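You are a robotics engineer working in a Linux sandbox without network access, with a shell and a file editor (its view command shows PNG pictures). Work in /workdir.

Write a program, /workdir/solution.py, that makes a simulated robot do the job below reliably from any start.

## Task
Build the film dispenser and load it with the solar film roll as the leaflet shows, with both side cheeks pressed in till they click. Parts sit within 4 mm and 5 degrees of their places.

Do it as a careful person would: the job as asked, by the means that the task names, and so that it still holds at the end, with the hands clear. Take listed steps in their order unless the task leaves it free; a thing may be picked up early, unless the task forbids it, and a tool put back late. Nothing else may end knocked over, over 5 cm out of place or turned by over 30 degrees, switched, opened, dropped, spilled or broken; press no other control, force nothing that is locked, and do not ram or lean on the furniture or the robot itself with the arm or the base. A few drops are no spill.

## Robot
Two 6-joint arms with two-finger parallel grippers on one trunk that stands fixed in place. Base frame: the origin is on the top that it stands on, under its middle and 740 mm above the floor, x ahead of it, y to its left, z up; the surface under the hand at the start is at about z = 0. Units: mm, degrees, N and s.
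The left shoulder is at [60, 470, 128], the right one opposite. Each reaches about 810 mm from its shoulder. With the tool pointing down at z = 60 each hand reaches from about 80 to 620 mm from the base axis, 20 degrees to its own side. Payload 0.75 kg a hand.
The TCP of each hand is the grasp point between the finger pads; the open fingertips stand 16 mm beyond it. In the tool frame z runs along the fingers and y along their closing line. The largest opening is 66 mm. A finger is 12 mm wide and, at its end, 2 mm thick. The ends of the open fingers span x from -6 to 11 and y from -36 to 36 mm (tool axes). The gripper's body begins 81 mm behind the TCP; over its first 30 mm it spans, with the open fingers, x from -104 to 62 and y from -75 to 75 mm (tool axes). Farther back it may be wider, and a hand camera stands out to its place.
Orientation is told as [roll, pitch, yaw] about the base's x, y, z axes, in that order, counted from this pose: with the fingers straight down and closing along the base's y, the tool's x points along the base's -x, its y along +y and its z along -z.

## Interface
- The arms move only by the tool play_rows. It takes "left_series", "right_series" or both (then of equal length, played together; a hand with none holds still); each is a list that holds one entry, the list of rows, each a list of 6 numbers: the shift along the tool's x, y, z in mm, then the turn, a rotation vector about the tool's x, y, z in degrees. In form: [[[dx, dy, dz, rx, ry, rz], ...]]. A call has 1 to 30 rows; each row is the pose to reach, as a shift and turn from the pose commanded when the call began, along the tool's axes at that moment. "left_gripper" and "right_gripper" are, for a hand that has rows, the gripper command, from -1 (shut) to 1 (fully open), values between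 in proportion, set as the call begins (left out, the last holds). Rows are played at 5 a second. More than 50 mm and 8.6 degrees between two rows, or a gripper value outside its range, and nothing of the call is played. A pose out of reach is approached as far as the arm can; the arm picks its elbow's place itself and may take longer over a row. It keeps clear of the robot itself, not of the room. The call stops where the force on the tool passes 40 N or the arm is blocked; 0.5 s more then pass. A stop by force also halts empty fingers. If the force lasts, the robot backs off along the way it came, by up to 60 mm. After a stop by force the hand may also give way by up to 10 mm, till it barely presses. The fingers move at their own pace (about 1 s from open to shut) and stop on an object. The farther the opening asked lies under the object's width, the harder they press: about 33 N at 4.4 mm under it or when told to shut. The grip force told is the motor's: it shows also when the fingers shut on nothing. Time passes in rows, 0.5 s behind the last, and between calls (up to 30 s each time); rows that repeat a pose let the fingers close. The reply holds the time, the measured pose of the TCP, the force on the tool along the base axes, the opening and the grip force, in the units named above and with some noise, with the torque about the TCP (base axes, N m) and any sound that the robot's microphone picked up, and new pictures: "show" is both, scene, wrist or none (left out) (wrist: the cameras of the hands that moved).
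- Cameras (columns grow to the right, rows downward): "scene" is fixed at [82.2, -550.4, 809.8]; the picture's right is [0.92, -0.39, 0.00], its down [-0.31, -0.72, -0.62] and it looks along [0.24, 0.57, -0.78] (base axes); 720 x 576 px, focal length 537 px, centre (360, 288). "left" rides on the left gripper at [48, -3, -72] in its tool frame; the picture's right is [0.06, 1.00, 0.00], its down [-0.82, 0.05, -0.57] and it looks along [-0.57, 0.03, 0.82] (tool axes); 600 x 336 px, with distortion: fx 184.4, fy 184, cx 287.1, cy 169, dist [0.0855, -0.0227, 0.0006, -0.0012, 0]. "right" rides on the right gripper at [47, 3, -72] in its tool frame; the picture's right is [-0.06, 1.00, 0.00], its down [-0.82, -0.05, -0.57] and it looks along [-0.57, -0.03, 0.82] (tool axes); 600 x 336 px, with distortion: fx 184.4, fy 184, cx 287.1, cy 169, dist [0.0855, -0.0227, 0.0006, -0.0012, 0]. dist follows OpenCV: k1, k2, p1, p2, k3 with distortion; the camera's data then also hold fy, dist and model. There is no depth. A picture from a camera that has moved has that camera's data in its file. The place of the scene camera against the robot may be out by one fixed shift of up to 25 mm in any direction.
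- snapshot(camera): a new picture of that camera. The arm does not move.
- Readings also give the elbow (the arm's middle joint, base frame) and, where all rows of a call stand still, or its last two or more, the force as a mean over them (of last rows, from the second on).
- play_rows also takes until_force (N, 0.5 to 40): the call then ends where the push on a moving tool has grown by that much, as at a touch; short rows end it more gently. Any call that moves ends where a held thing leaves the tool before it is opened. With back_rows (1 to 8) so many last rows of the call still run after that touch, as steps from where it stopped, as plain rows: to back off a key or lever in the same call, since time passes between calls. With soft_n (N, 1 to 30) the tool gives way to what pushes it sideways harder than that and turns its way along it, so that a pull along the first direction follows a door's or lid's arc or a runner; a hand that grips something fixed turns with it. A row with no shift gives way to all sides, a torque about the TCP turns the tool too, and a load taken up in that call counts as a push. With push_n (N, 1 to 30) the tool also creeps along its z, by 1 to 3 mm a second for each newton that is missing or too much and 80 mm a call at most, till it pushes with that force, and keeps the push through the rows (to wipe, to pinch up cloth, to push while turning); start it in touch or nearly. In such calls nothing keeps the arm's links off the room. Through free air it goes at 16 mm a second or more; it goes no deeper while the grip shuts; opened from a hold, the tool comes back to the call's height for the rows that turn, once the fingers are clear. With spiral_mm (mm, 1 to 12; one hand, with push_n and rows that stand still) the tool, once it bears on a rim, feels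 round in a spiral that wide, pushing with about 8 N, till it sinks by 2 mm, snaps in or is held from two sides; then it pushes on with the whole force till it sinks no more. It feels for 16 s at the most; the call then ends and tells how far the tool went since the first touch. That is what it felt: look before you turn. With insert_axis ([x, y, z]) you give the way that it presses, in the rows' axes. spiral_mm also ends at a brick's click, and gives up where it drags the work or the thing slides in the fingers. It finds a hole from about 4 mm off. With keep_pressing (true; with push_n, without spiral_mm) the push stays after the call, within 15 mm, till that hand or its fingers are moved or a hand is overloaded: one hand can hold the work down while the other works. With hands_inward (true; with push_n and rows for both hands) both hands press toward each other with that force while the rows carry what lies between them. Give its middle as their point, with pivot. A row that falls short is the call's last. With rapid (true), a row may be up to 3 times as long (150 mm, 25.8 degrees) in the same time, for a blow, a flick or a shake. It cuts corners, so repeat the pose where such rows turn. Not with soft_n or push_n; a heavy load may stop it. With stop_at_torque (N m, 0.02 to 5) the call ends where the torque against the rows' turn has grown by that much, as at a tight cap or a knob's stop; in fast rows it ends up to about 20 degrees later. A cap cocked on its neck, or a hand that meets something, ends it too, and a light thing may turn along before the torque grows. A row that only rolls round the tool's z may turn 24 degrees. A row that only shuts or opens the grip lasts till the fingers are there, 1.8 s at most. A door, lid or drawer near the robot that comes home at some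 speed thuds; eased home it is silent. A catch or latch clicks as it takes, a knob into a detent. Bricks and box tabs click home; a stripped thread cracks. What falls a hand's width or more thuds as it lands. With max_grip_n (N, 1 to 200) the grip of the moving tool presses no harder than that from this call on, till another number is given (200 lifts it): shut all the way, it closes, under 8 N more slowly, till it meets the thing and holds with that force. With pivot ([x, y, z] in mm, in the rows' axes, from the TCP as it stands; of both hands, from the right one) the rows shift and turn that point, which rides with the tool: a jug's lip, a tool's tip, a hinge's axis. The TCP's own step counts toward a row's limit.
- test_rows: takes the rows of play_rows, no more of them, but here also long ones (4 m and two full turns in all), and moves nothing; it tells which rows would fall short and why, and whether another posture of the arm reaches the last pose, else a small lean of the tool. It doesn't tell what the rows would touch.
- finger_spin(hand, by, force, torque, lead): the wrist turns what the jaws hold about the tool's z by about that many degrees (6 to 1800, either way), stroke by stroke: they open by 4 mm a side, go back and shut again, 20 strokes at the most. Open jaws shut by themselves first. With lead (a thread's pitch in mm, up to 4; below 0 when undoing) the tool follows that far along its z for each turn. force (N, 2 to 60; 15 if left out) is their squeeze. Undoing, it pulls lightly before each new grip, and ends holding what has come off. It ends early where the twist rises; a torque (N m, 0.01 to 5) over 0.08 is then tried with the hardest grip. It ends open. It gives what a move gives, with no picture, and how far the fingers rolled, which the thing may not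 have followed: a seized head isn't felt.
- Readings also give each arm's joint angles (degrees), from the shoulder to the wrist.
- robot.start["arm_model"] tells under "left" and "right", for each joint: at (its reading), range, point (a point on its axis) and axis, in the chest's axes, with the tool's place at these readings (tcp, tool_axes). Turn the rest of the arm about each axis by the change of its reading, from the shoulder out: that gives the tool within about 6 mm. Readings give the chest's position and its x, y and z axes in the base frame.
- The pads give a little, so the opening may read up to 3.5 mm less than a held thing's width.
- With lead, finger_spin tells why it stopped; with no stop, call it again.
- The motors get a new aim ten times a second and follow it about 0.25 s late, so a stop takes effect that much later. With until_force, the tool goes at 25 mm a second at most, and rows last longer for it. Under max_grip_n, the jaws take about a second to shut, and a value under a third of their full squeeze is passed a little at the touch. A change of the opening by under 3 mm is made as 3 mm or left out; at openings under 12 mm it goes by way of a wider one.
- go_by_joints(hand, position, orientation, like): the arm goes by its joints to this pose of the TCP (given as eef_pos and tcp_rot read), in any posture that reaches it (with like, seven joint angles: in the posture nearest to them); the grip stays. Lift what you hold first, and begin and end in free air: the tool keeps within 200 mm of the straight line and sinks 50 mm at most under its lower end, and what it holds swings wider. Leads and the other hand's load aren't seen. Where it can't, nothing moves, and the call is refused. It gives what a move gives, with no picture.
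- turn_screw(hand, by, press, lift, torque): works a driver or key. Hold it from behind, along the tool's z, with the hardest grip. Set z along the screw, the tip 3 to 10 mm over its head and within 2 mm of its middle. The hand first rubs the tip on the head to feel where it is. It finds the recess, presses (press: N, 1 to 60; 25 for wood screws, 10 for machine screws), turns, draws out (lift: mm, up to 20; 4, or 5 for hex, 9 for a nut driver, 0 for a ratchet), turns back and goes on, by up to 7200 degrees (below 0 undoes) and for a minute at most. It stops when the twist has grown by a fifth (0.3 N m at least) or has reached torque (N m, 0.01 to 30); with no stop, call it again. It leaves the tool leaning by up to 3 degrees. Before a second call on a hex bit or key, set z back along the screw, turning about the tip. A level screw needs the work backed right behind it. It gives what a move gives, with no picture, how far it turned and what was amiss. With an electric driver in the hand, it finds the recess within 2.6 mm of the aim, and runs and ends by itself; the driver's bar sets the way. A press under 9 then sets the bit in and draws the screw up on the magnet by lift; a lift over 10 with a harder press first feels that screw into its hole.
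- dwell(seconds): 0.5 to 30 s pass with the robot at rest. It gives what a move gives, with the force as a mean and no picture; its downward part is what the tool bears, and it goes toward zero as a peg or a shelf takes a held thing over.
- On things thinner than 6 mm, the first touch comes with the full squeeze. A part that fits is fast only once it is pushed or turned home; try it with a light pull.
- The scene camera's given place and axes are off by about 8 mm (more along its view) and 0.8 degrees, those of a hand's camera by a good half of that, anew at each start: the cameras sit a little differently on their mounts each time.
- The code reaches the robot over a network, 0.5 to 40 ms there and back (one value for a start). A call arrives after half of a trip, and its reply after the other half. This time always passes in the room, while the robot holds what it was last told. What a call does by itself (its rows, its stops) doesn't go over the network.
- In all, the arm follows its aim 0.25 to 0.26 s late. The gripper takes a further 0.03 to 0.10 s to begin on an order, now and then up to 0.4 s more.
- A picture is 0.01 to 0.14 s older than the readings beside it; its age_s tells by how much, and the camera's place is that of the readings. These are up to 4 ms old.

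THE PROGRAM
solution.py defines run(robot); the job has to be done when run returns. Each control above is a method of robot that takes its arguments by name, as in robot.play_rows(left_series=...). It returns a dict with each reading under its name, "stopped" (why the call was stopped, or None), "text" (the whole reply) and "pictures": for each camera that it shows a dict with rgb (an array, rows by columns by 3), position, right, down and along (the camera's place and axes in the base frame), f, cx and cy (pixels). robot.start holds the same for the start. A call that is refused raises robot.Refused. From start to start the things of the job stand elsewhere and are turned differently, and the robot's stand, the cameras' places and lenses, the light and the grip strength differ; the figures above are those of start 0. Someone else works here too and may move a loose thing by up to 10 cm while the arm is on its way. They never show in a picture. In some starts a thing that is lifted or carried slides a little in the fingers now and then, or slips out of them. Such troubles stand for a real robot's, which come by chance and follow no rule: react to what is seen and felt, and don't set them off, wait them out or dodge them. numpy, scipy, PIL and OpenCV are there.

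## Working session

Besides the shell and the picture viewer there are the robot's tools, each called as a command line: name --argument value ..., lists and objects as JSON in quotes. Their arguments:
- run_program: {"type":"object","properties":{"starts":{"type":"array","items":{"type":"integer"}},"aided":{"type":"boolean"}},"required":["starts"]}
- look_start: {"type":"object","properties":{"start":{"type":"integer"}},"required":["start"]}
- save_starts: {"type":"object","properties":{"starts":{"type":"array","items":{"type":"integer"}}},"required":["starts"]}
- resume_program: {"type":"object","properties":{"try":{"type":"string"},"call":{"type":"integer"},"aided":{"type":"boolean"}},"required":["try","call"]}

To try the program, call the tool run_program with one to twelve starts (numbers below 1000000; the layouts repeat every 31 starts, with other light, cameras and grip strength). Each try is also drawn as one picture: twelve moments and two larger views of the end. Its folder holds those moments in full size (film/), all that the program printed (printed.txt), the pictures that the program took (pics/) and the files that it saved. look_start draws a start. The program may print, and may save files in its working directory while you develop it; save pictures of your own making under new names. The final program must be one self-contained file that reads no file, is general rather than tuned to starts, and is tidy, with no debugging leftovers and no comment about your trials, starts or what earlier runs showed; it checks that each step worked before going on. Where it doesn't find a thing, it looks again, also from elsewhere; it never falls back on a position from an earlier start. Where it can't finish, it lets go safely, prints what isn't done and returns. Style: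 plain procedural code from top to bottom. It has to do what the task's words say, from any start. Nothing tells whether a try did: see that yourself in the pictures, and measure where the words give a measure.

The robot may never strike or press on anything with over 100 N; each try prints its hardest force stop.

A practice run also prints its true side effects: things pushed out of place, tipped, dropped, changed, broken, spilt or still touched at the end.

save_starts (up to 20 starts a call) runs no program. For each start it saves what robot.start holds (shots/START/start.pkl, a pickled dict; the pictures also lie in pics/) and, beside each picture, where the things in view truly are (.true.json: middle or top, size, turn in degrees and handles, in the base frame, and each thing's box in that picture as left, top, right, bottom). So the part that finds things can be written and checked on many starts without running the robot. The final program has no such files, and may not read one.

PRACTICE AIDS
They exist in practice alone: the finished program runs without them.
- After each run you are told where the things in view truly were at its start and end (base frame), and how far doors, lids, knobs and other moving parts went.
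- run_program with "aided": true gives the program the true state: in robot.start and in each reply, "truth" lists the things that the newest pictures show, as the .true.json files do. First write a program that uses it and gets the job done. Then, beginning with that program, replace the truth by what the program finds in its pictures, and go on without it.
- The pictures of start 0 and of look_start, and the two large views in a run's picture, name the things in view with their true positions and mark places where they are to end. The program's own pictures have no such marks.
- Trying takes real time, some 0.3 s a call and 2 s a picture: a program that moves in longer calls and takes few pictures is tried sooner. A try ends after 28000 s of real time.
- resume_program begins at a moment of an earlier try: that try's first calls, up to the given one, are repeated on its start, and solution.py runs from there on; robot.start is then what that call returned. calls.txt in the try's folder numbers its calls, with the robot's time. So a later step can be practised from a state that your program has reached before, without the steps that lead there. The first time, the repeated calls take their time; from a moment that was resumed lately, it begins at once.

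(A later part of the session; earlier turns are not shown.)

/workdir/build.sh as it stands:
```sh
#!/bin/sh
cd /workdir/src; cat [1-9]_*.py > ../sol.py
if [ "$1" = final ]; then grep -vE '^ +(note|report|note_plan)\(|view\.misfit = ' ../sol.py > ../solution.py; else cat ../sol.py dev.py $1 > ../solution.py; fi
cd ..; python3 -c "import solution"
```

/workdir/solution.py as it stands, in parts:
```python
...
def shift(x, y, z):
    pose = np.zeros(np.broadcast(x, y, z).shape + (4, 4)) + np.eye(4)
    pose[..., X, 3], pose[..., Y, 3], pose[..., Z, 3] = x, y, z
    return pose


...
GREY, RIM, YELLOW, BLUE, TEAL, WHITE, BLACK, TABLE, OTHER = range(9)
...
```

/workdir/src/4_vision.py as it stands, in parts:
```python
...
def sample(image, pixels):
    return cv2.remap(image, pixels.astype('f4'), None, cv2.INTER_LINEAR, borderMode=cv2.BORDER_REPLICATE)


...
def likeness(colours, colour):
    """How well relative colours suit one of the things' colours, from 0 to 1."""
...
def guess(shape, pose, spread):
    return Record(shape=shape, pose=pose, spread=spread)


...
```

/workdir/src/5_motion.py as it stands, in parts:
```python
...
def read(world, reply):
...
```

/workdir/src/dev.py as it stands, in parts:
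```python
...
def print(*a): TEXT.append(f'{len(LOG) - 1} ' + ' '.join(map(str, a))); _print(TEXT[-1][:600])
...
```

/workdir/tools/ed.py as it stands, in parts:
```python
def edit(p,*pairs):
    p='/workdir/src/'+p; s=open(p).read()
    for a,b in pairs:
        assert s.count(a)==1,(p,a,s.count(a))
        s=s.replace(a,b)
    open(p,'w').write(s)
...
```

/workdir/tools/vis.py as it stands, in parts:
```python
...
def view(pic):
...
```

```bash
cd /workdir && sed -n 1000,1540p solution.py
```

```text
                   random=np.random.default_rng(0), floor=HIGH_FLOOR)
    read(world, robot.start)
    for arm in arms:
        arm.aim = at_rest(arm)
    return world


# ---------------------------------------------------------------- survey and calibration

ERROR_SPREAD = np.array([1, 1, 1.5, 2.5, 2.5, 2.5, 4, 4, 4, 0.5, 0.5, 0.5])
SWEEP = [(-15, 290, -85), (5, 350, 0), (50, 350, 0), (35, 330, -85), (70, 300, 85)]  # azimuth, radius, roll


def sweep(world, arm):
    """Pictures of the arm's side of the table, from above all that stands on it; a little different each time."""
    side, views = np.sign(-SHOULDERS[arm.name][Y]), []
    for azimuth, radius, roll in SWEEP + (arm.tint is not None) * world.random.uniform(-1, 1, (5, 3)) * (8, 10, 30):
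        pose = (shift(*SHOULDERS[arm.name][:2], 0) @ turn(Z, side * azimuth) @ shift(radius, 0, 310)
                @ turn(Y, 180) @ turn(Z, side * roll))
        travel(world, arm, joints_for(arm, pose))
        views.append(look(world, arm))
    if arm.tint is None:
        arm.tint = table_tint([view.image for view in views])
        for view in views:
            view.colours = relative_colours(view.image, arm.tint)
    return views


def sight_base(view, pose):
    """Notes where the base lies as this view alone sees it, unless the view has a better sighting."""
    for reaches in WIDE, (28, 20, 14, 10, 6, 4, 3):
        found, = fit([view], [guess(BASE, pose, (25, 25, 25, 5, 5, 6))], [], reaches, view)
        if found.share > 0.6 and found.count >= 60 and merit(found) > view.merit:
            view.merit, view.base = merit(found), inv(view.camera) @ found.pose
            view.weights = inv(np.linalg.cholesky(found.covariance + np.diag((0.7 * VIEW_SPREAD) ** 2)))


def calibrate(world, views):
    """Finds the errors of both arms, and the base's place, that explain the sightings of the base."""
    def misses(values):
        base, rows = shift(*values[24:26], 0) @ turn(Z, values[26]), [values[:24] / np.tile(ERROR_SPREAD, 2)]
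        for arm, errors, own in zip(world.arms, values[:24].reshape(2, 12), sighted):
            if own:
                seen = (tool_pose(arm, [view.reading + errors[:6] for view in own]) @ step(errors[6:])
                        @ np.array([view.mount @ view.base for view in own]))
                rows.append(np.array([view.weights for view in own]) @ unstep(inv(base) @ seen)[..., None])
        return np.concatenate([row.ravel() for row in rows])

    sighted = [[view for view in views if view.arm is arm and view.merit] for arm in world.arms]
    values = np.r_[world.arms[0].errors, world.arms[1].errors, world.base.pose[:2, 3], yaw_of(world.base.pose)]
    for scale in (40, 12, 3):  # false sightings lose their say by degrees
        values = least_squares(misses, values, loss='cauchy', f_scale=scale).x
    world.base.pose = shift(*values[24:26], 0) @ turn(Z, values[26])
    for arm, errors in zip(world.arms, values[:24].reshape(2, 12)):
        arm.errors, arm.q = errors, arm.reading + errors[:6]
    for view in views:
        set_camera(view, view.arm.errors)
    for view, misfit in zip(sighted[0] + sighted[1], norm(misses(values)[24:].reshape(-1, 6), axis=1)):
        view.agrees = misfit < 4.5


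def recalibrate(world, views):
    for view in views:
        if not view.agrees:
            sight_base(view, world.base.pose)
    calibrate(world, views)


def find_base(world):
    """Sweeps the table. The arms are not calibrated yet, so each view is searched by itself."""
    views = []
    while len(views) < 30 and not any(view.merit > 70 for view in views):
        for arm in world.arms:
            for view in sweep(world, arm):
                for place in search([view], BASE_PATTERN, [], 2):
                    sight_base(view, place)
                views.append(view)
            park(world, arm)
    sighted = sorted([view for view in views if view.merit], key=lambda view: -view.merit)
    if not sighted:
        raise Trouble('the base was not found')
    world.base.pose = flat(sighted[0].camera @ sighted[0].base)
    unsighted = list(SHOULDERS)
    for view in sighted:  # to begin with, each arm goes by its best sighting that roughly bears this out
        miss = unstep(inv(world.base.pose) @ view.camera @ view.base)
        if view.arm.name in unsighted and norm(miss[:3]) < 90 and norm(miss[3:]) < 20:
            unsighted.remove(view.arm.name)
        else:
            view.merit = 0
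    return views


def locate(world, thing, views, hints=()):
    """Searches the views for a thing: at the hinted poses, and in each way that it may lie."""
    others, finds = scenery(world, thing), []
    guesses = [guess(thing.shape, hint, thing.kind.lies[0].spread) for hint in hints]
    for lie in thing.kind.lies:
        guesses += [guess(lie.shape or thing.shape, place, lie.spread)
                    for place in search(views, lie.pattern, others, 2)]
        while guesses:
            found, = fit(views, [guesses.pop()], others)
            if found.count > 110 and found.share > 0.6 and found.support > 0.35:
                finds.append(found)
        if any(found.share > 0.8 for found in finds):
            break
    if finds:
        found = max(finds, key=merit)
        thing.pose, thing.shape = flat(found.pose) if thing is world.base else found.pose, found.shape
    return bool(finds)


def lose(thing):
    thing.last_seen, thing.pose = thing.pose, None


def find_again(world, thing, seat=None):
    """Looks round the place where a thing was last seen, then over the whole table."""
    arms, views = [arm for arm in world.arms if not arm.load], []
    hints = [] if seat is None else [world.base.pose @ seat]
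    if thing.last_seen is not None:
        arm = min(arms, key=lambda arm: norm(thing.last_seen[:3, 3] - SHOULDERS[arm.name]))
        area = guess(BASE, flat(thing.last_seen), BASE_SPREAD)
        hints.append(thing.last_seen)
        while len(views) < 6 and not (len(views) > 2 and locate(world, thing, views, hints)):
            views.append(look_at(world, arm, [area], scenery(world, thing), views, 260))
        park(world, arm)
    for arm in arms:
        if thing.pose is None:
            views += sweep(world, arm)
            park(world, arm)
            locate(world, thing, views, hints)
    if thing.pose is None:
        thing.last_seen = None
        raise Trouble(f'the {thing.kind.name} was not found')


def survey(world):
    """Finds the base and the leaflet, calibrates both arms by close-ups of the base, and then finds the parts."""
    views = find_base(world)
    calibrate(world, views)
    recalibrate(world, views)
    if not locate(world, world.leaflet, views):
        with suppress(Trouble):
            find_again(world, world.leaflet)
    for arm in world.arms:
        close_ups = []
        while sum(view.agrees for view in close_ups) < 6 and len(close_ups) < 12:
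            close_ups.append(look_at(world, arm, [guess(BASE, world.base.pose, BASE_SPREAD)],
                                     scenery(world, world.base), [view for view in views if view.merit], 230))
            views.append(close_ups[-1])
            recalibrate(world, views)
        park(world, arm)
        arm.finger_margin = 1.5
    for part in world.parts:
        locate(world, part, views)
# ---------------------------------------------------------------- choosing how to hold a part

BACK_OFF = 70  # from a part, before it is taken and after it is let go


def toppled(kind, pose):
    return not kind.round and pose[Z, Z] < 0.75


def is_spare(kind, seat):
    return any(seat is spare for spare in kind.spares)


def backed_off(kind, pose, distance):
    """A rod is approached along the z of its frame, which may be rolled; a cheek straight from above."""
    return pose @ shift(0, 0, distance) if kind.round else shift(0, 0, distance) @ pose


def stance(world, arm, part, pose, grip, rise, width, roll_cost):
    """The easiest way for an arm to hold a part at a pose, and to raise it or to leave it there."""
    rolls = np.arange(-48, 49, 6) if part.kind.round else [0]
    flips, rolls = np.array(list(product((0, 180), rolls))).T
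    turns = turn(Z, flips) @ turn(X, rolls)
    tools = pose @ turns @ inv(grip)
    postures = joints_for(arm, np.array([tools, shift(0, 0, rise / 2) @ tools, shift(0, 0, rise) @ tools,
                                         *[backed_off(part.kind, pose @ turns, BACK_OFF * k) @ inv(grip)
                                           for k in (0.4, 1)]]))
    room = joint_room(postures).min(0)
    fits = np.flatnonzero((room > 0) & (abs(postures - postures[0]).max((0, 2)) < 60))
    if not len(fits):
        return None
    floor = min(0, pose[Z, 3] - part.kind.width / 2) - 2
    gaps = clearance(world, arm, postures[:, fits], part, width, floor, loaded=False).min(0)
    costs = roll_cost * abs(rolls[fits]) + 2 * np.maximum(9 - room[fits], 0) + 8 * np.maximum(4 - gaps, 0)
    costs[gaps < -2] = np.inf
    best = fits[costs.argmin()]
    return Record(turn=turns[best], postures=postures[:, best], cost=costs.min()) if costs.min() < np.inf else None


def approach_width(kind):
    return min(OPEN, kind.width + 12)


def release_width(kind):
    return min(OPEN, kind.width + 8)


def stance_at_seat(world, arm, part, seat, grip):
    return stance(world, arm, part, world.base.pose @ seat, grip, part.kind.gates[0], release_width(part.kind), 0.7)


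def plan_carry(world, part, source, seat):
    """The arm and the grip that serve best both at the source and at the seat."""
    kind, best = part.kind, Record(cost=np.inf)
    pinch, grips = kind.pinch, [(0.7 * abs(lean) + 0.8 * max(-lean, 0) + abs(along) * kind.width / 44, lean, along)
                                for lean, along in product(range(-20, kind.lean + 1, 5), kind.slides)]
    if toppled(kind, source):  # the fingertips alone can hold it, and not firmly enough for pressing it in
        pinch, grips = 12, [(abs(lean - 72), lean, 0) for lean in range(55, 126, 5) if is_spare(kind, seat)]
    for (cost, lean, along), arm in product(sorted(grips), world.arms):
        if cost > best.cost:
            break
        cost += sum(14 * (along == old.along) + 8 * (abs(lean - old.lean) < 8)
                    for old in part.failed_plans if old.arm is arm)
        grip = inv(shift(along, 0, 0) @ turn(Y, 180 - lean) @ shift(0, 0, -pinch))
        take = stance(world, arm, part, source, grip, BACK_OFF, approach_width(kind), 2.0)
        leave = take and stance_at_seat(world, arm, part, seat, grip)
        if leave and cost + take.cost + leave.cost < best.cost:
            best = Record(arm=arm, part=part, seat=seat, lean=lean, along=along, grip=grip, take=take,
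                          cost=cost + take.cost + leave.cost)
    return best


def plans_for(world, part, seat):
    """The direct carry, and unless that is easy, those by way of a spare place on the base."""
    plans = [plan_carry(world, part, part.pose, seat)]
    if plans[0].cost > part.kind.detour + 20:
        for spare in part.kind.spares:
            onward = plan_carry(world, part, world.base.pose @ spare, seat).cost
            if toppled(part.kind, spare):  # the last resort is to lay it down in some other way
                onward = world.random.uniform(300, 400)
            plans.append(plan_carry(world, part, part.pose, spare))
            plans[-1].cost += part.kind.detour + onward
    if norm((part.pose - world.base.pose)[:2, 3]) < 150:  # what lies on the base is in the way, so it goes first
        for plan in plans:
            plan.cost -= 1000
    return plans


def choose_plan(world, kind, seat):
    parts = [part for part in world.parts if part.kind is kind and part.pose is not None]
    plans = [plan for part in parts for plan in plans_for(world, part, seat)]
    plan = min(plans, key=lambda plan: plan.cost)
    if plan.cost == np.inf:
        for part in parts:
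            lose(part)
        raise Trouble(f'no hand can bring the {kind.name} to its seat')
    return plan


# ---------------------------------------------------------------- taking a part

def holds(arm, kind):
    return abs(arm.width - kind.width + 2) < 4.5


def apart(part, pose, other):
    """How far the part would stick out of one pose if it lay at the other."""
    here, there = (apply(each, part.kind.balls[:, :3]) for each in (pose, other))
    return norm(here[:, None] - there, axis=2).min(1).max()


def check_place(world, arm, part):
    """Corrects the pose of a part that is about to be taken, as far as the hand's camera shows it."""
    views, others = [look(world, arm)], scenery(world, part)
    spread = (2, 8, 8, 2, 1.5, 1.5) if toppled(part.kind, part.pose) else part.kind.spread_at_rest
    found, = fit(views, [guess(part.shape, part.pose, spread)], others, (24, 16, 10, 6, 3, 3), views[0])
    ends_in_doubt = part.kind.round and found.support < 0.6 and len(part.failed_plans) < 4
    if (found.blank > 0.25 * found.count + 5 or apart(part, found.pose, part.pose) > 22
            or ends_in_doubt and slid_by(views, found, others)):
        raise Trouble(f'the {part.kind.name} is not where it was')
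    if found.count >= 25 and found.share > 0.45:
        part.pose = found.pose


def take(world, plan):
    arm, part, kind = plan.arm, plan.part, plan.part.kind

    def over_part(height):
        return backed_off(kind, part.pose @ plan.take.turn, height) @ inv(plan.grip)

    part.failed_plans.append(plan)
    travel(world, arm, plan.take.postures[-1])
    try:
        settle(world, arm, over_part(BACK_OFF), 2)
        check_place(world, arm, part)
        set_fingers(world, arm, approach_width(kind))
        settle(world, arm, over_part(42), 1.2)
        check_place(world, arm, part)
        approach(world, arm, over_part(0), 8.5)
        check_place(world, arm, part)
        set_fingers(world, arm, 0)
        if not holds(arm, kind):
            raise Trouble(f'the fingers missed the {kind.name}')
    except Trouble:
        lose(part)
        raise
    part.failed_plans.pop()
    offset = unstep(inv(plan.grip) @ inv(tool_pose(arm)) @ part.pose @ plan.take.turn) * (1, 0, 1, 0, 1, 0)
    arm.load, arm.grip, arm.source, part.shape = part, plan.grip @ step(offset), tool_pose(arm), kind.shape
    arm.goal, arm.setbacks = plan.seat, 0
    slide(world, arm, shift(0, 0, BACK_OFF) @ tool_pose(arm), 10)


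def let_go(world, arm):
    part, arm.load = arm.load, None
    set_fingers(world, arm, release_width(part.kind))
    slide(world, arm, backed_off(part.kind, part.pose, BACK_OFF) @ inv(arm.grip), 10)
    set_fingers(world, arm, OPEN)


def put_back(world, arm):
    """Lays the held part down where it was taken from."""
    part = arm.load
    travel(world, arm, joints_for(arm, shift(0, 0, BACK_OFF) @ arm.source))
    with suppress(Trouble):
        approach(world, arm, arm.source)
    let_go(world, arm)
    lose(part)


# ---------------------------------------------------------------- putting a part into its seat

def sight(world, arm, part, pose, spread):
    """Both hands look at a part and the base. Gives their poses as this arm would have to reach for them."""
    views = [look(world, each) for each in (arm, other_arm(world, arm))]
    found, base = firm_fit(world, views, [guess(part.shape, pose, spread),
                                          guess(world.base.shape, world.base.pose, BASE_SPREAD)],
                           scenery(world, part, world.base))
    if not borne_out(base):
        lose(world.base)
        raise Trouble('the base is not where it was')
    world.base.pose = flat(base.pose)
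    return found, base.pose


def line_up(world, arm, seat, way, gate, spread, slack):
    """Brings the held part to a gate over its seat. Gives the tool's pose for the seat itself."""
    part = arm.load
    for _ in range(4):
        found, base = sight(world, arm, part, part.pose, spread)
        if not borne_out(found):
            raise Trouble(f'the {part.kind.name} cannot be made out in the hand')
        arm.grip = inv(tool_pose(arm)) @ found.pose
        over = base @ gate @ seat @ way
        miss = unstep(inv(over) @ found.pose)
        faults = [*miss[:2], miss[5], norm(miss[3 + part.kind.round:5])]
        if norm(np.divide(faults, part.kind.play)) < slack and abs(miss[Z]) < 3 * slack:
            break
        settle(world, arm, over @ inv(arm.grip), 0.4, 8)
    return base @ seat @ way @ inv(arm.grip)


def enter_channel(world, arm, home):
    """The channel is hardly longer than the cheek. So one corner goes in first and finds the end wall."""
    def tool_for(along, over_wall, tilt):
        corner = shift(0, -75, -CHEEK_FOOT)
        cheek = shift(0, along, END_WALL_TOP - PLATE_TOP + over_wall) @ corner @ turn(X, tilt) @ inv(corner)
        return home @ arm.grip @ cheek @ inv(arm.grip)

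    settle(world, arm, tool_for(3, 6, 4), 0.7, 6)
    for pose in tool_for(3, -7, 4), tool_for(-2.5, -7, 4), tool_for(-2.5, -7, 0), shift(0, 0, -1) @ home:
        approach(world, arm, pose)


def enter_notches(world, arm, home):
    """A roller is hardly shorter than the gap between the cheeks. So one end goes in first and finds its cheek."""
    def tool_for(along, aside, height, tilt):
        middle = shift(0, 0, (home @ arm.grip)[Z, 3]) @ flat(home @ arm.grip)
        return middle @ shift(along, aside, height) @ turn(Y, tilt) @ inv(middle) @ home

    for pose in tool_for(3, 0, 29, 0), tool_for(3, 0, 24, -3), tool_for(-3, 0, 24, -3), tool_for(-3, 0, 14, 0):
        approach(world, arm, pose)
    for aside in 0, 2, -2:  # a pin may catch on the mouth of its notch
        with suppress(Blocked):
            return approach(world, arm, tool_for(0, aside, -1, 0))
    raise Blocked('the pins do not go into their notches')


def press_home(world, arm, home):
    """Presses a cheek down, harder and harder, until it clicks."""
    q = joints_for(arm, home)
    middle, half = friction_band(arm, q)
    for force in (6, 12, 18, 24, 30, 35):
        if not arm.load.clicked:
            give = give_under(arm, q, (0, 0, -force))
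            aim = q - arm.errors[:6] + middle + give + np.clip(give, -half, half)
            play(world, arm, [*np.linspace(arm.aim, aim, 4)[1:], aim, aim, aim])
    ease_off(world, arm)
    if not arm.load.clicked:
        raise Trouble('the side cheek did not click')


def place_in_reach(world, arm):
    """The held part's goal, or else a spare place, with the way to hold the part there."""
    for seat in arm.goal, *arm.load.kind.spares:
        leave = stance_at_seat(world, arm, arm.load, seat, arm.grip)
        if leave:
            return seat, leave
    raise Trouble(f'the {arm.name} hand cannot bring the {arm.load.kind.name} to its seat')


def put_in(world, arm):
    part, kind = arm.load, arm.load.kind
    seat, leave = place_in_reach(world, arm)
    travel(world, arm, leave.postures[2])
    arm.claims = list(leave.postures)
    targets = [guess(kind.shape, world.base.pose @ shift(0, 0, gate) @ seat, kind.spread_in_hand) for gate in kind.gates]
    look_at(world, other_arm(world, arm), targets + [guess(world.base.shape, world.base.pose, BASE_SPREAD)],
            scenery(world, part, world.base))
    arm.claims = []
    wide_of_towers = np.clip((seat[Y, 3] - CHANNEL_Y) / 4, -6, 6)
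    home = line_up(world, arm, seat, leave.turn, shift(0, wide_of_towers, kind.gates[0]), kind.spread_in_hand, 1.8)
    approach(world, arm, shift(0, 0, kind.gates[1]) @ home)
    home = line_up(world, arm, seat, leave.turn, shift(0, 0, kind.gates[1]), (2, *kind.spread_in_hand[1:]), 1)
    if kind is FILM:
        approach(world, arm, shift(0, 0, 9) @ home)
        settle(world, arm, shift(0, 0, 9) @ home, 0.8)
        approach(world, arm, shift(0, 0, -1) @ home)
    elif kind.round:
        enter_notches(world, arm, home)
    elif is_spare(kind, seat):
        approach(world, arm, shift(0, 0, -3) @ home)
    else:
        enter_channel(world, arm, home)
        press_home(world, arm, home)
    let_go(world, arm)
    lose(part)
    found, base = sight(world, arm, part, world.base.pose @ seat, (1.5, 4, 4, ROUND if kind.round else 2, 2, 2))
    part.pose = world.base.pose @ inv(base) @ found.pose
    if not borne_out(found) or not sits_in(world, part, seat):
        lose(part)
        raise Trouble(f'the {kind.name} was not seen to sit in its seat')


def sits_in(world, part, seat):
    """The film's outline is less sure than the others', but neither can it rest anywhere close to its seat."""
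    return apart(part, part.pose, world.base.pose @ seat) < (13 if part.kind is FILM else 7)


# ---------------------------------------------------------------- the job

ATTEMPTS = 12


def withdraw(world):
    """Takes both hands clear of the work, with whatever they still hold."""
    for arm in sorted(world.arms, key=lambda arm: -tool_pose(arm)[Z, 3]):
        arm.claims = []
        if arm.load and (arm.load.clicked or not holds(arm, arm.load.kind)):
            lose(arm.load)
            arm.load = None
        if not arm.load and arm.width < OPEN - 3:
            set_fingers(world, arm, arm.width + 8)
        tool = tool_pose(arm)
        if tool[Z, 3] < 170 and (arm.width < OPEN - 3 or clearance(world, arm, arm.q, floor=LOW_FLOOR) < 20):
            clear = shift(0, 0, 175 - tool[Z, 3]) @ tool if arm.load else tool @ shift(0, 0, -BACK_OFF)
            path = straight_path(arm, tool, clear, 10)
            path = path[np.minimum.accumulate(joint_room(path)) > min(-2, joint_room(arm.q))]
            if len(path):
                follow(world, arm, path)
        if not arm.load and arm.width < OPEN - 3:
            set_fingers(world, arm, OPEN)
        if route(world, arm, TUCKED) is not None:  # else the other hand has to go first
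            park(world, arm)
    for arm in world.arms:
        park(world, arm)


def get_bearings(world):
    for _ in range(3):
        try:
            withdraw(world)
            return survey(world)
        except Trouble as trouble:
            print(f'While surveying the table: {trouble}.')
    raise Trouble('the table could not be surveyed')


def install(world, kind, seat):
    """Brings a part of the kind into the seat, beginning anew after each mishap."""
    parts = [part for part in world.parts if part.kind is kind and part.seat is None]
    for _ in range(ATTEMPTS):
        try:
            withdraw(world)
            world.floor = HIGH_FLOOR
            if world.base.pose is None:
                find_again(world, world.base)
            for part in parts:
                if part.pose is None and not part.clicked:
                    find_again(world, part, seat)
            world.floor = LOW_FLOOR
            for part in parts:
                if part.clicked or kind.round and sits_in(world, part, seat):
                    part.pose, part.seat = None, seat
                    world.base.shape = join([world.base.shape, placed(kind.shape, seat)])
                    return
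            arm = next((arm for arm in world.arms if arm.load), None)
            if arm:
                arm.setbacks += 1
            if arm and arm.setbacks > 2 and kind.round:
                put_back(world, arm)
                continue
            if not arm:
                plan = choose_plan(world, kind, seat)
                arm = plan.arm
                take(world, plan)
            put_in(world, arm)
        except Trouble as trouble:
            print(f'While fitting the {kind.name}: {trouble}.')
    raise Trouble(f'the {kind.name} could not be fitted')


def run(robot):
    world = new_world(robot)
    try:
        get_bearings(world)
        for kind, seats in STEPS:
            supply = [part.pose[:3, 3] for part in world.parts if part.kind is kind and part.pose is not None]
            shoulder = SHOULDERS['right' if supply and supply[0][Y] < 0 else 'left']
            for seat in sorted(seats, key=lambda seat: -norm((world.base.pose @ seat)[:3, 3] - shoulder)):
                install(world, kind, seat)
        print('The dispenser is built and loaded.')
    except Trouble as trouble:
        left_over = ', '.join(part.kind.name for part in world.parts if part.seat is None)
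        print(f'Giving up, because {trouble}. Not fitted: {left_over}.')
        for arm in world.arms:
            with suppress(Trouble):
                withdraw(world)
                if arm.load:
                    put_back(world, arm)
        with suppress(Trouble):
            withdraw(world)
```

```bash
cd /workdir && cat tools/ed.py && for f in src/[1-9]_*.py; do echo "== $f"; head -2 $f; tail -c 120 $f | cat -A | tail -3; done; grep -n "deeper\|targets = " src/*.py; grep -nE '^ +(note|report|note_plan)\(|view\.misfit = ' src/[1-9]_*.py
```

```text
def edit(p,*pairs):
    p='/workdir/src/'+p; s=open(p).read()
    for a,b in pairs:
        assert s.count(a)==1,(p,a,s.count(a))
        s=s.replace(a,b)
    open(p,'w').write(s)
def between(p,a,b,new):
    p='/workdir/src/'+p; s=open(p).read(); i=s.index(a); j=s.index(b,i) if b else len(s)
    open(p,'w').write(s[:i]+new+s[j:])
== src/1_geometry.py
"""Builds the film dispenser and loads it with the solar film roll.

    return vectors / (norm(vectors, axis=-1, keepdims=True) + 1e-12)$
$
$
== src/2_shapes.py
# ---------------------------------------------------------------- shapes of the things

FILM_BALLS = row_of_balls((-103, 0, 0, 30), (103, 0, 0, 30), 9)$
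$
$
== src/3_arm.py
# ---------------------------------------------------------------- model of an arm

                           carry_balls(tool, hand_balls(arm.width))], 1).reshape(-1, 4)$
$
$
== src/4_vision.py
# ---------------------------------------------------------------- pictures

    return places$
$
$
== src/5_motion.py
# ---------------------------------------------------------------- moving

d, arm, path)$
            return look(world, arm)$
    raise Trouble(f'the {arm.name} hand found no place to look from')$
== src/6_survey.py
# ---------------------------------------------------------------- what is to be found

view in views if view.merit]), unstep(world.base.pose))$
    for part in world.parts:$
        locate(world, part, views)$
== src/7_job.py
# ---------------------------------------------------------------- choosing how to hold a part

    return apart(part, part.pose, world.base.pose @ seat) < (13 if part.kind is FILM else 7)$
$
$
== src/9_run.py
# ---------------------------------------------------------------- the job

                    put_back(world, arm)$
        with suppress(Trouble):$
            withdraw(world)$
src/4_vision.py:178:            deeper = [sample(view.colours, pixels[mine, inner] - depth * edge.normals[mine, None]) for depth in (0, 3, 6)]
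src/4_vision.py:179:            inside = np.max([weight * likeness(layer, TEAL) for weight, layer in zip((1, 0.8, 0.6), deeper)], axis=0)
src/7_job.py:266:    targets = [guess(kind.shape, world.base.pose @ shift(0, 0, gate) @ seat, kind.spread_in_hand) for gate in kind.gates]
src/6_survey.py:156:        view.misfit = misfit
src/6_survey.py:199:            report('locate ' + thing.kind.name, found, True)
src/6_survey.py:252:    note('calibration', np.array([view.misfit for view in views if view.merit]), unstep(world.base.pose))
src/7_job.py:117:    report('above', found)
src/7_job.py:143:        note('shut', arm.width, unstep(plan.grip @ inv(part.pose @ plan.take.turn) @ tool_pose(arm)))
src/7_job.py:181:    report('part', found)
src/7_job.py:182:    report('base', base)
src/7_job.py:200:        note('miss', miss)
src/7_job.py:216:    note('enter', unstep(inv(tool_for(3, 6, 4) @ arm.grip) @ tool_pose(arm) @ arm.grip))
src/7_job.py:219:        note('enter', unstep(inv(pose @ arm.grip) @ tool_pose(arm) @ arm.grip))
src/7_job.py:231:        note('aside', aside)
src/7_job.py:246:            note('press', force, unstep(inv(home @ arm.grip) @ tool_pose(arm) @ arm.grip))
src/7_job.py:276:        note('down', (tool_pose(arm) - home)[:3, 3])
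src/7_job.py:278:        note('down', (tool_pose(arm) - home)[:3, 3])
src/7_job.py:280:        note('in', (tool_pose(arm) - home)[:3, 3])
src/7_job.py:283:        note('in', (tool_pose(arm) - home)[:3, 3])
src/7_job.py:292:    note('seated', unstep(inv(base @ seat) @ found.pose))
src/9_run.py:66:                note_plan(plan)
```

```bash
cd /workdir/tools && cat > e_.py <<'EOF'
from ed import edit
edit('4_vision.py',
("""            deeper = [sample(view.colours, pixels[mine, inner] - depth * edge.normals[mine, None]) for depth in (0, 3, 6)]
            inside = np.max([weight * likeness(layer, TEAL) for weight, layer in zip((1, 0.8, 0.6), deeper)], axis=0)
""",
"""            layers = [sample(view.colours, pixels[mine, inner] - depth * edge.normals[mine, None])
                      for depth in (0, 3, 6)]
            inside = np.max([weight * likeness(layer, TEAL) for weight, layer in zip((1, 0.8, 0.6), layers)], 0)
"""))
edit('7_job.py',
("""    targets = [guess(kind.shape, world.base.pose @ shift(0, 0, gate) @ seat, kind.spread_in_hand) for gate in kind.gates]
""",
"""    targets = [guess(kind.shape, world.base.pose @ shift(0, 0, gate) @ seat, kind.spread_in_hand)
               for gate in kind.gates]
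"""),
("""def take(world, plan):
""", """def take(world, plan):
    \"\"\"Grips a part, checking on the way down that it is still there, and lifts it.\"\"\"
"""),
("""def put_in(world, arm):
""", """def put_in(world, arm):
    \"\"\"Lines the held part up while the other hand watches, seats it, lets go and checks that it sits.\"\"\"
"""))
edit('9_run.py',
("""def get_bearings(world):
""", """def get_bearings(world):
    \"\"\"Surveys the table, beginning anew if that goes wrong.\"\"\"
"""))
for f in ('5_motion.py','6_survey.py'):
    p='/workdir/src/'+f; s=open(p).read().rstrip('\n')+'\n\n\n'; open(p,'w').write(s)
EOF
python3 e_.py && cd .. && ./build.sh final && awk 'length>120{print FILENAME": "FNR": "$0}' solution.py; python3 -m pyflakes solution.py 2>&1 | head; grep -n "^# ---" -B2 solution.py | head -60; grep -nE "truth|open\(|pickle|note\(|report\(" solution.py; md5sum solution.py
```

```text
python3.13: No module named pyflakes
26-
27-
28:# ---------------------------------------------------------------- poses
--
75-
76-
77:# ---------------------------------------------------------------- shapes of the things
--
216-
217-
218:# ---------------------------------------------------------------- model of an arm
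--
311-
312-
313:# ---------------------------------------------------------------- pictures
--
414-
415-
416:# ---------------------------------------------------------------- fitting a shape to its edges
--
610-
611-
612:# ---------------------------------------------------------------- searching the table
--
669-
670-
671:# ---------------------------------------------------------------- moving
--
905-
906-
907:# ---------------------------------------------------------------- what is to be found
--
1008-
1009-
1010:# ---------------------------------------------------------------- survey and calibration
--
1158-
1159-
1160:# ---------------------------------------------------------------- choosing how to hold a part
--
1257-
1258-
1259:# ---------------------------------------------------------------- taking a part
--
1329-
1330-
1331:# ---------------------------------------------------------------- putting a part into its seat
--
1450-
1451-
1452:# ---------------------------------------------------------------- the job
e7634977f5b82932701b53fa48581977  solution.py
```

```bash
cd /workdir && python3 - <<'EOF'
import ast,re,collections
s=open('solution.py').read(); t=ast.parse(s)
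loads=collections.Counter(n.id for n in ast.walk(t) if isinstance(n,ast.Name) and isinstance(n.ctx,ast.Load))
for n in t.body:
    names=[]
    if isinstance(n,(ast.FunctionDef,ast.ClassDef)): names=[n.name]
    elif isinstance(n,ast.Assign): names=[x.id for tt in n.targets for x in ast.walk(tt) if isinstance(x,ast.Name)]
    for x in names:
        if not loads[x]: print('unused',x)
for f in ast.walk(t):
    if isinstance(f,ast.FunctionDef):
        ld={n.id for n in ast.walk(f) if isinstance(n,ast.Name) and isinstance(n.ctx,ast.Load)}
        st={n.id for n in ast.walk(f) if isinstance(n,ast.Name) and isinstance(n.ctx,ast.Store)}|{a.arg for a in f.args.args}
        u=st-ld-{'_'}
        if u: print(f.name,u)
EOF
```

```text
unused run
```

run_program --starts '[200,201,202,203,204,205,206,207,208,209,210,211]'

```text
start 200: the program ran to its end; ended at 1034 s after 443 calls; force stops 0; side effects: none; picture: runs/032_start200/film.png
truly, at the start (base frame, mm): dispenser base middle [241.0, -30.0, 12.0], turned 87.0 degrees; carrying roller middle [258.0, 300.0, 20.0], turned -90.0 degrees; guide roller middle [314.0, 398.0, 20.0], turned -93.0 degrees; brake roller middle [368.0, 300.0, 20.0], turned -90.0 degrees; carrying roller middle [523.0, 336.0, 16.0], turned -134.0 degrees; solar film roll middle [172.0, -314.0, 34.0], turned -24.0 degrees; side cheek middle [405.0, -275.0, 69.0], turned -90.0 degrees; side cheek middle [405.0, -345.0, 69.0], turned -90.0 degrees; dispenser leaflet middle [589.0, -16.0, 133.0], turned -84.0 degrees
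truly, at the end (base frame, mm): dispenser base middle [241.0, -30.0, 12.0], turned 87.0 degrees; carrying roller middle [261.0, -29.0, 43.0], turned 87.0 degrees; guide roller middle [299.0, -31.0, 43.0], turned 87.0 degrees; brake roller middle [238.0, -30.0, 111.0], turned 87.0 degrees; carrying roller middle [216.0, -28.0, 43.0], turned 87.0 degrees; solar film roll middle [239.0, -29.0, 73.0], turned -93.0 degrees; side cheek middle [244.0, 98.0, 69.0], turned -93.0 degrees; side cheek middle [233.0, -158.0, 69.0], turned -93.0 degrees; roller wax tub middle [650.0, 530.0, 45.0], turned -72.0 degrees; core plug box middle [660.0, -540.0, 26.0], turned -99.0 degrees
While fitting the carrying roller: the left hand was stopped: stopped in row 5 (left hand): the held thing left the tool; the commanded pose is now the measured one.
While fitting the guide roller: the left hand was stopped: stopped in row 6 (left hand): the held thing left the tool; the commanded pose is now the measured one.
The dispenser is built and loaded.

start 201: the program ran to its end; ended at 963 s after 429 calls; force stops 0; side effects: none; picture: runs/032_start201/film.png
truly, at the start (base frame, mm): dispenser base middle [298.0, -184.0, 12.0], turned -7.0 degrees; carrying roller middle [172.0, 144.0, 11.0], turned -78.0 degrees; guide roller middle [313.0, 200.0, 20.0], turned -90.0 degrees; brake roller middle [368.0, 200.0, 20.0], turned -90.0 degrees; carrying roller middle [491.0, 261.0, 11.0], turned -86.0 degrees; solar film roll middle [245.0, -430.0, 36.0], turned -90.0 degrees; side cheek middle [405.0, -375.0, 69.0], turned -90.0 degrees; side cheek middle [405.0, -445.0, 69.0], turned -90.0 degrees; dispenser leaflet middle [612.0, -120.0, 133.0], turned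 -90.0 degrees
truly, at the end (base frame, mm): dispenser base middle [298.0, -184.0, 12.0], turned -7.0 degrees; carrying roller middle [297.0, -204.0, 43.0], turned 173.0 degrees; guide roller middle [291.0, -241.0, 43.0], turned 173.0 degrees; brake roller middle [298.0, -181.0, 111.0], turned 173.0 degrees; carrying roller middle [300.0, -159.0, 43.0], turned -7.0 degrees; solar film roll middle [299.0, -182.0, 74.0], turned 173.0 degrees; side cheek middle [171.0, -166.0, 69.0], turned 173.0 degrees; side cheek middle [425.0, -197.0, 69.0], turned -7.0 degrees; roller wax tub middle [650.0, 430.0, 45.0], turned -72.0 degrees; core plug box middle [660.0, -640.0, 26.0], turned -99.0 degrees
While fitting the guide roller: the right hand was stopped: stopped in row 6 (right hand): the held thing left the tool; the commanded pose is now the measured one.
The dispenser is built and loaded.

start 202: the program ran to its end; ended at 873 s after 368 calls; force stops 0; side effects: none; picture: runs/032_start202/film.png
truly, at the start (base frame, mm): dispenser base middle [321.0, -77.0, 12.0], turned -76.0 degrees; carrying roller middle [54.0, 219.0, 11.0], turned 78.0 degrees; guide roller middle [313.0, 250.0, 20.0], turned -90.0 degrees; brake roller middle [368.0, 250.0, 20.0], turned -90.0 degrees; carrying roller middle [423.0, 250.0, 20.0], turned -90.0 degrees; solar film roll middle [163.0, -346.0, 33.0], turned -7.0 degrees; side cheek middle [405.0, -325.0, 69.0], turned -90.0 degrees; side cheek middle [405.0, -395.0, 69.0], turned -90.0 degrees; core plug box middle [660.0, -590.0, 26.0], turned -99.0 degrees; dispenser leaflet middle [593.0, -87.0, 133.0], turned -88.0 degrees
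truly, at the end (base frame, mm): dispenser base middle [321.0, -77.0, 12.0], turned -76.0 degrees; carrying roller middle [302.0, -83.0, 43.0], turned 104.0 degrees; guide roller middle [265.0, -90.0, 43.0], turned 104.0 degrees; brake roller middle [324.0, -78.0, 111.0], turned 104.0 degrees; carrying roller middle [346.0, -71.0, 43.0], turned 104.0 degrees; solar film roll middle [324.0, -76.0, 74.0], turned -76.0 degrees; side cheek middle [292.0, 48.0, 69.0], turned -76.0 degrees; side cheek middle [355.0, -200.0, 69.0], turned -76.0 degrees; roller wax tub middle [650.0, 480.0, 45.0], turned -72.0 degrees; core plug box middle [660.0, -590.0, 26.0], turned -99.0 degrees
The dispenser is built and loaded.

start 203: the program ran to its end; ended at 892 s after 397 calls; force stops 0; side effects: none; picture: runs/032_start203/film.png
truly, at the start (base frame, mm): dispenser base middle [269.0, -50.0, 12.0], turned -170.0 degrees; carrying roller middle [308.0, 250.0, 20.0], turned -90.0 degrees; guide roller middle [103.0, 200.0, 11.0], turned 127.0 degrees; brake roller middle [418.0, 250.0, 20.0], turned -90.0 degrees; carrying roller middle [473.0, 250.0, 20.0], turned -90.0 degrees; solar film roll middle [266.0, -350.0, 36.0], turned -5.0 degrees; side cheek middle [455.0, -325.0, 69.0], turned -90.0 degrees; side cheek middle [455.0, -395.0, 69.0], turned -90.0 degrees; dispenser leaflet middle [638.0, -25.0, 133.0], turned -80.0 degrees
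truly, at the end (base frame, mm): dispenser base middle [269.0, -50.0, 12.0], turned -170.0 degrees; carrying roller middle [273.0, -75.0, 43.0], turned 10.0 degrees; guide roller middle [260.0, 6.0, 43.0], turned -170.0 degrees; brake roller middle [271.0, -52.0, 111.0], turned -170.0 degrees; carrying roller middle [267.0, -30.0, 43.0], turned 10.0 degrees; solar film roll middle [269.0, -53.0, 73.0], turned 10.0 degrees; side cheek middle [143.0, -75.0, 69.0], turned 10.0 degrees; side cheek middle [396.0, -30.0, 69.0], turned -170.0 degrees; roller wax tub middle [700.0, 480.0, 45.0], turned -72.0 degrees
The dispenser is built and loaded.

start 204: the program ran to its end; ended at 864 s after 384 calls; force stops 0; side effects: none; picture: runs/032_start204/film.png
truly, at the start (base frame, mm): dispenser base middle [309.0, -25.0, 12.0], turned -176.0 degrees; carrying roller middle [175.0, 219.0, 11.0], turned -118.0 degrees; guide roller middle [363.0, 250.0, 20.0], turned -90.0 degrees; brake roller middle [418.0, 250.0, 20.0], turned -90.0 degrees; carrying roller middle [473.0, 250.0, 20.0], turned -90.0 degrees; solar film roll middle [202.0, -346.0, 33.0], turned 172.0 degrees; side cheek middle [455.0, -325.0, 69.0], turned -90.0 degrees; side cheek middle [455.0, -395.0, 69.0], turned -90.0 degrees; dispenser leaflet middle [630.0, -67.0, 133.0], turned -93.0 degrees
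truly, at the end (base frame, mm): dispenser base middle [309.0, -25.0, 12.0], turned -176.0 degrees; carrying roller middle [309.0, -4.0, 43.0], turned 4.0 degrees; guide roller middle [306.0, 33.0, 43.0], turned 5.0 degrees; brake roller middle [308.0, -27.0, 111.0], turned -176.0 degrees; carrying roller middle [310.0, -50.0, 43.0], turned -176.0 degrees; solar film roll middle [310.0, -27.0, 73.0], turned -176.0 degrees; side cheek middle [437.0, -17.0, 69.0], turned 4.0 degrees; side cheek middle [182.0, -37.0, 69.0], turned 5.0 degrees; roller wax tub middle [700.0, 480.0, 45.0], turned -72.0 degrees
The dispenser is built and loaded.

start 205: the program ran to its end; ended at 925 s after 430 calls; force stops 0; side effects: none; picture: runs/032_start205/film.png
truly, at the start (base frame, mm): dispenser base middle [250.0, -70.0, 12.0], turned 4.0 degrees; carrying roller middle [147.0, 229.0, 11.0], turned 110.0 degrees; guide roller middle [313.0, 250.0, 20.0], turned -90.0 degrees; brake roller middle [368.0, 250.0, 20.0], turned -90.0 degrees; carrying roller middle [474.0, 224.0, 11.0], turned 90.0 degrees; solar film roll middle [340.0, -531.0, 27.0], turned 4.0 degrees; side cheek middle [405.0, -325.0, 69.0], turned -90.0 degrees; side cheek middle [405.0, -395.0, 69.0], turned -90.0 degrees; dispenser leaflet middle [616.0, -36.0, 133.0], turned -92.0 degrees
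truly, at the end (base frame, mm): dispenser base middle [250.0, -70.0, 12.0], turned 4.0 degrees; carrying roller middle [249.0, -45.0, 43.0], turned -176.0 degrees; guide roller middle [253.0, -128.0, 43.0], turned -176.0 degrees; brake roller middle [250.0, -68.0, 111.0], turned -176.0 degrees; carrying roller middle [249.0, -90.0, 43.0], turned 4.0 degrees; solar film roll middle [249.0, -68.0, 74.0], turned 4.0 degrees; side cheek middle [377.0, -58.0, 69.0], turned -176.0 degrees; side cheek middle [122.0, -77.0, 69.0], turned 4.0 degrees; roller wax tub middle [650.0, 480.0, 45.0], turned -72.0 degrees; core plug box middle [660.0, -590.0, 26.0], turned -99.0 degrees
While fitting the guide roller: the right hand has no clear way.
The dispenser is built and loaded.

start 206: the program ran to its end; ended at 1028 s after 467 calls; force stops 0; side effects: none; picture: runs/032_start206/film.png
truly, at the start (base frame, mm): dispenser base middle [338.0, -128.0, 12.0], turned -86.0 degrees; carrying roller middle [71.0, 222.0, 11.0], turned 74.0 degrees; guide roller middle [174.0, -164.0, 11.0], turned 94.0 degrees; brake roller middle [368.0, 200.0, 20.0], turned -90.0 degrees; carrying roller middle [423.0, 200.0, 20.0], turned -90.0 degrees; solar film roll middle [245.0, -430.0, 36.0], turned -90.0 degrees; side cheek middle [405.0, -375.0, 69.0], turned -90.0 degrees; side cheek middle [405.0, -445.0, 69.0], turned -90.0 degrees; dispenser leaflet middle [595.0, -57.0, 133.0], turned -83.0 degrees
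truly, at the end (base frame, mm): dispenser base middle [338.0, -128.0, 12.0], turned -86.0 degrees; carrying roller middle [318.0, -129.0, 43.0], turned 94.0 degrees; guide roller middle [281.0, -132.0, 43.0], turned -86.0 degrees; brake roller middle [340.0, -126.0, 111.0], turned -86.0 degrees; carrying roller middle [363.0, -124.0, 43.0], turned -86.0 degrees; solar film roll middle [340.0, -129.0, 73.0], turned 94.0 degrees; side cheek middle [350.0, -256.0, 69.0], turned 94.0 degrees; side cheek middle [330.0, 0.0, 69.0], turned -86.0 degrees; roller wax tub middle [650.0, 430.0, 45.0], turned -72.0 degrees; core plug box middle [660.0, -640.0, 26.0], turned -99.0 degrees
While fitting the brake roller: the pins do not go into their notches.
The dispenser is built and loaded.

start 207: the program ran to its end; ended at 984 s after 447 calls; force stops 0; side effects: none; picture: runs/032_start207/film.png
truly, at the start (base frame, mm): dispenser base middle [255.0, -68.0, 12.0], turned 11.0 degrees; carrying roller middle [119.0, 231.0, 11.0], turned -91.0 degrees; guide roller middle [487.0, 142.0, 11.0], turned -92.0 degrees; brake roller middle [368.0, 300.0, 20.0], turned -90.0 degrees; carrying roller middle [423.0, 300.0, 20.0], turned -90.0 degrees; solar film roll middle [151.0, -294.0, 33.0], turned -41.0 degrees; side cheek middle [405.0, -275.0, 69.0], turned -90.0 degrees; side cheek middle [405.0, -345.0, 69.0], turned -90.0 degrees; dispenser leaflet middle [614.0, -36.0, 133.0], turned -91.0 degrees
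truly, at the end (base frame, mm): dispenser base middle [255.0, -68.0, 12.0], turned 11.0 degrees; carrying roller middle [251.0, -43.0, 43.0], turned 11.0 degrees; guide roller middle [267.0, -123.0, 43.0], turned -169.0 degrees; brake roller middle [254.0, -66.0, 111.0], turned -169.0 degrees; carrying roller middle [257.0, -88.0, 43.0], turned -169.0 degrees; solar film roll middle [254.0, -66.0, 73.0], turned -169.0 degrees; side cheek middle [128.0, -89.0, 69.0], turned -169.0 degrees; side cheek middle [380.0, -42.0, 69.0], turned -169.0 degrees; roller wax tub middle [650.0, 530.0, 45.0], turned -72.0 degrees; core plug box middle [660.0, -540.0, 26.0], turned -99.0 degrees
While fitting the guide roller: the right hand has no clear way.
The dispenser is built and loaded.

start 208: the program ran to its end; ended at 903 s after 396 calls; force stops 0; side effects: none; picture: runs/032_start208/film.png
truly, at the start (base frame, mm): dispenser base middle [256.0, -196.0, 12.0], turned -174.0 degrees; carrying roller middle [129.0, 153.0, 11.0], turned 99.0 degrees; guide roller middle [313.0, 200.0, 20.0], turned -90.0 degrees; brake roller middle [368.0, 200.0, 20.0], turned -90.0 degrees; carrying roller middle [423.0, 200.0, 20.0], turned -90.0 degrees; solar film roll middle [292.0, -586.0, 27.0], turned 179.0 degrees; side cheek middle [405.0, -375.0, 69.0], turned -90.0 degrees; side cheek middle [405.0, -445.0, 69.0], turned -90.0 degrees; dispenser leaflet middle [606.0, -159.0, 133.0], turned -86.0 degrees
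truly, at the end (base frame, mm): dispenser base middle [256.0, -196.0, 12.0], turned -174.0 degrees; carrying roller middle [260.0, -221.0, 43.0], turned 6.0 degrees; guide roller middle [248.0, -140.0, 43.0], turned 6.0 degrees; brake roller middle [255.0, -199.0, 111.0], turned -173.0 degrees; carrying roller middle [253.0, -176.0, 43.0], turned 6.0 degrees; solar film roll middle [255.0, -199.0, 73.0], turned 6.0 degrees; side cheek middle [129.0, -213.0, 69.0], turned 7.0 degrees; side cheek middle [383.0, -184.0, 69.0], turned 6.0 degrees; roller wax tub middle [650.0, 430.0, 45.0], turned -72.0 degrees; core plug box middle [660.0, -640.0, 26.0], turned -99.0 degrees; dispenser leaflet middle [606.0, -159.0, 133.0], turned -86.0 degrees
The dispenser is built and loaded.

start 209: the program ran to its end; ended at 852 s after 366 calls; force stops 0; side effects: none; picture: runs/032_start209/film.png
truly, at the start (base frame, mm): dispenser base middle [308.0, 116.0, 12.0], turned -85.0 degrees; carrying roller middle [12.0, 200.0, 11.0], turned -40.0 degrees; guide roller middle [263.0, 450.0, 20.0], turned -90.0 degrees; brake roller middle [318.0, 450.0, 20.0], turned -90.0 degrees; carrying roller middle [487.0, 508.0, 11.0], turned 95.0 degrees; solar film roll middle [195.0, -180.0, 36.0], turned -90.0 degrees; side cheek middle [355.0, -125.0, 69.0], turned -90.0 degrees; side cheek middle [355.0, -195.0, 69.0], turned -90.0 degrees; core plug box middle [610.0, -390.0, 26.0], turned -99.0 degrees
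truly, at the end (base frame, mm): dispenser base middle [308.0, 116.0, 12.0], turned -85.0 degrees; carrying roller middle [332.0, 117.0, 43.0], turned 95.0 degrees; guide roller middle [251.0, 109.0, 43.0], turned 95.0 degrees; brake roller middle [311.0, 115.0, 112.0], turned 95.0 degrees; carrying roller middle [289.0, 114.0, 43.0], turned -85.0 degrees; solar film roll middle [311.0, 115.0, 74.0], turned -85.0 degrees; side cheek middle [299.0, 243.0, 69.0], turned -85.0 degrees; side cheek middle [322.0, -12.0, 69.0], turned -84.0 degrees; core plug box middle [610.0, -390.0, 26.0], turned -99.0 degrees; roller wax tub middle [600.0, 680.0, 45.0], turned -72.0 degrees; dispenser leaflet middle [557.0, 139.0, 133.0], turned -91.0 degrees
The dispenser is built and loaded.

start 210: the program ran to its end; ended at 935 s after 413 calls; force stops 0; side effects: none; picture: runs/032_start210/film.png
truly, at the start (base frame, mm): dispenser base middle [402.0, -114.0, 12.0], turned 108.0 degrees; carrying roller middle [308.0, 250.0, 20.0], turned -90.0 degrees; guide roller middle [363.0, 250.0, 20.0], turned -90.0 degrees; brake roller middle [126.0, 146.0, 11.0], turned 110.0 degrees; carrying roller middle [473.0, 250.0, 20.0], turned -90.0 degrees; solar film roll middle [115.0, -302.0, 27.0], turned -19.0 degrees; side cheek middle [455.0, -325.0, 69.0], turned -90.0 degrees; side cheek middle [455.0, -395.0, 69.0], turned -90.0 degrees; dispenser leaflet middle [661.0, -137.0, 133.0], turned -91.0 degrees
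truly, at the end (base frame, mm): dispenser base middle [402.0, -114.0, 12.0], turned 108.0 degrees; carrying roller middle [378.0, -122.0, 43.0], turned -72.0 degrees; guide roller middle [456.0, -96.0, 43.0], turned -72.0 degrees; brake roller middle [400.0, -114.0, 111.0], turned 108.0 degrees; carrying roller middle [421.0, -107.0, 43.0], turned -72.0 degrees; solar film roll middle [400.0, -115.0, 74.0], turned -72.0 degrees; side cheek middle [439.0, -237.0, 69.0], turned -72.0 degrees; side cheek middle [360.0, 7.0, 69.0], turned -72.0 degrees; roller wax tub middle [700.0, 480.0, 45.0], turned -72.0 degrees
While fitting the brake roller: the right hand was stopped: stopped in row 6 (right hand): the held thing left the tool; the commanded pose is now the measured one.
The dispenser is built and loaded.

start 211: the program ran to its end; ended at 916 s after 407 calls; force stops 0; side effects: none; picture: runs/032_start211/film.png
truly, at the start (base frame, mm): dispenser base middle [317.0, -20.0, 12.0], turned -90.0 degrees; carrying roller middle [156.0, 283.0, 16.0], turned -13.0 degrees; guide roller middle [148.0, 79.0, 11.0], turned -71.0 degrees; brake roller middle [368.0, 300.0, 20.0], turned -90.0 degrees; carrying roller middle [462.0, 218.0, 11.0], turned 82.0 degrees; solar film roll middle [152.0, -192.0, 27.0], turned -179.0 degrees; side cheek middle [405.0, -275.0, 69.0], turned -90.0 degrees; side cheek middle [405.0, -345.0, 69.0], turned -90.0 degrees; dispenser leaflet middle [618.0, -22.0, 133.0], turned -87.0 degrees
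truly, at the end (base frame, mm): dispenser base middle [317.0, -20.0, 12.0], turned -90.0 degrees; carrying roller middle [297.0, -20.0, 43.0], turned 90.0 degrees; guide roller middle [261.0, -20.0, 43.0], turned -90.0 degrees; brake roller middle [319.0, -21.0, 111.0], turned 90.0 degrees; carrying roller middle [343.0, -22.0, 43.0], turned -90.0 degrees; solar film roll middle [320.0, -19.0, 73.0], turned -90.0 degrees; side cheek middle [320.0, -148.0, 69.0], turned 90.0 degrees; side cheek middle [320.0, 108.0, 69.0], turned -90.0 degrees; roller wax tub middle [650.0, 530.0, 45.0], turned -72.0 degrees; core plug box middle [660.0, -540.0, 26.0], turned -99.0 degrees
The dispenser is built and loaded.
```

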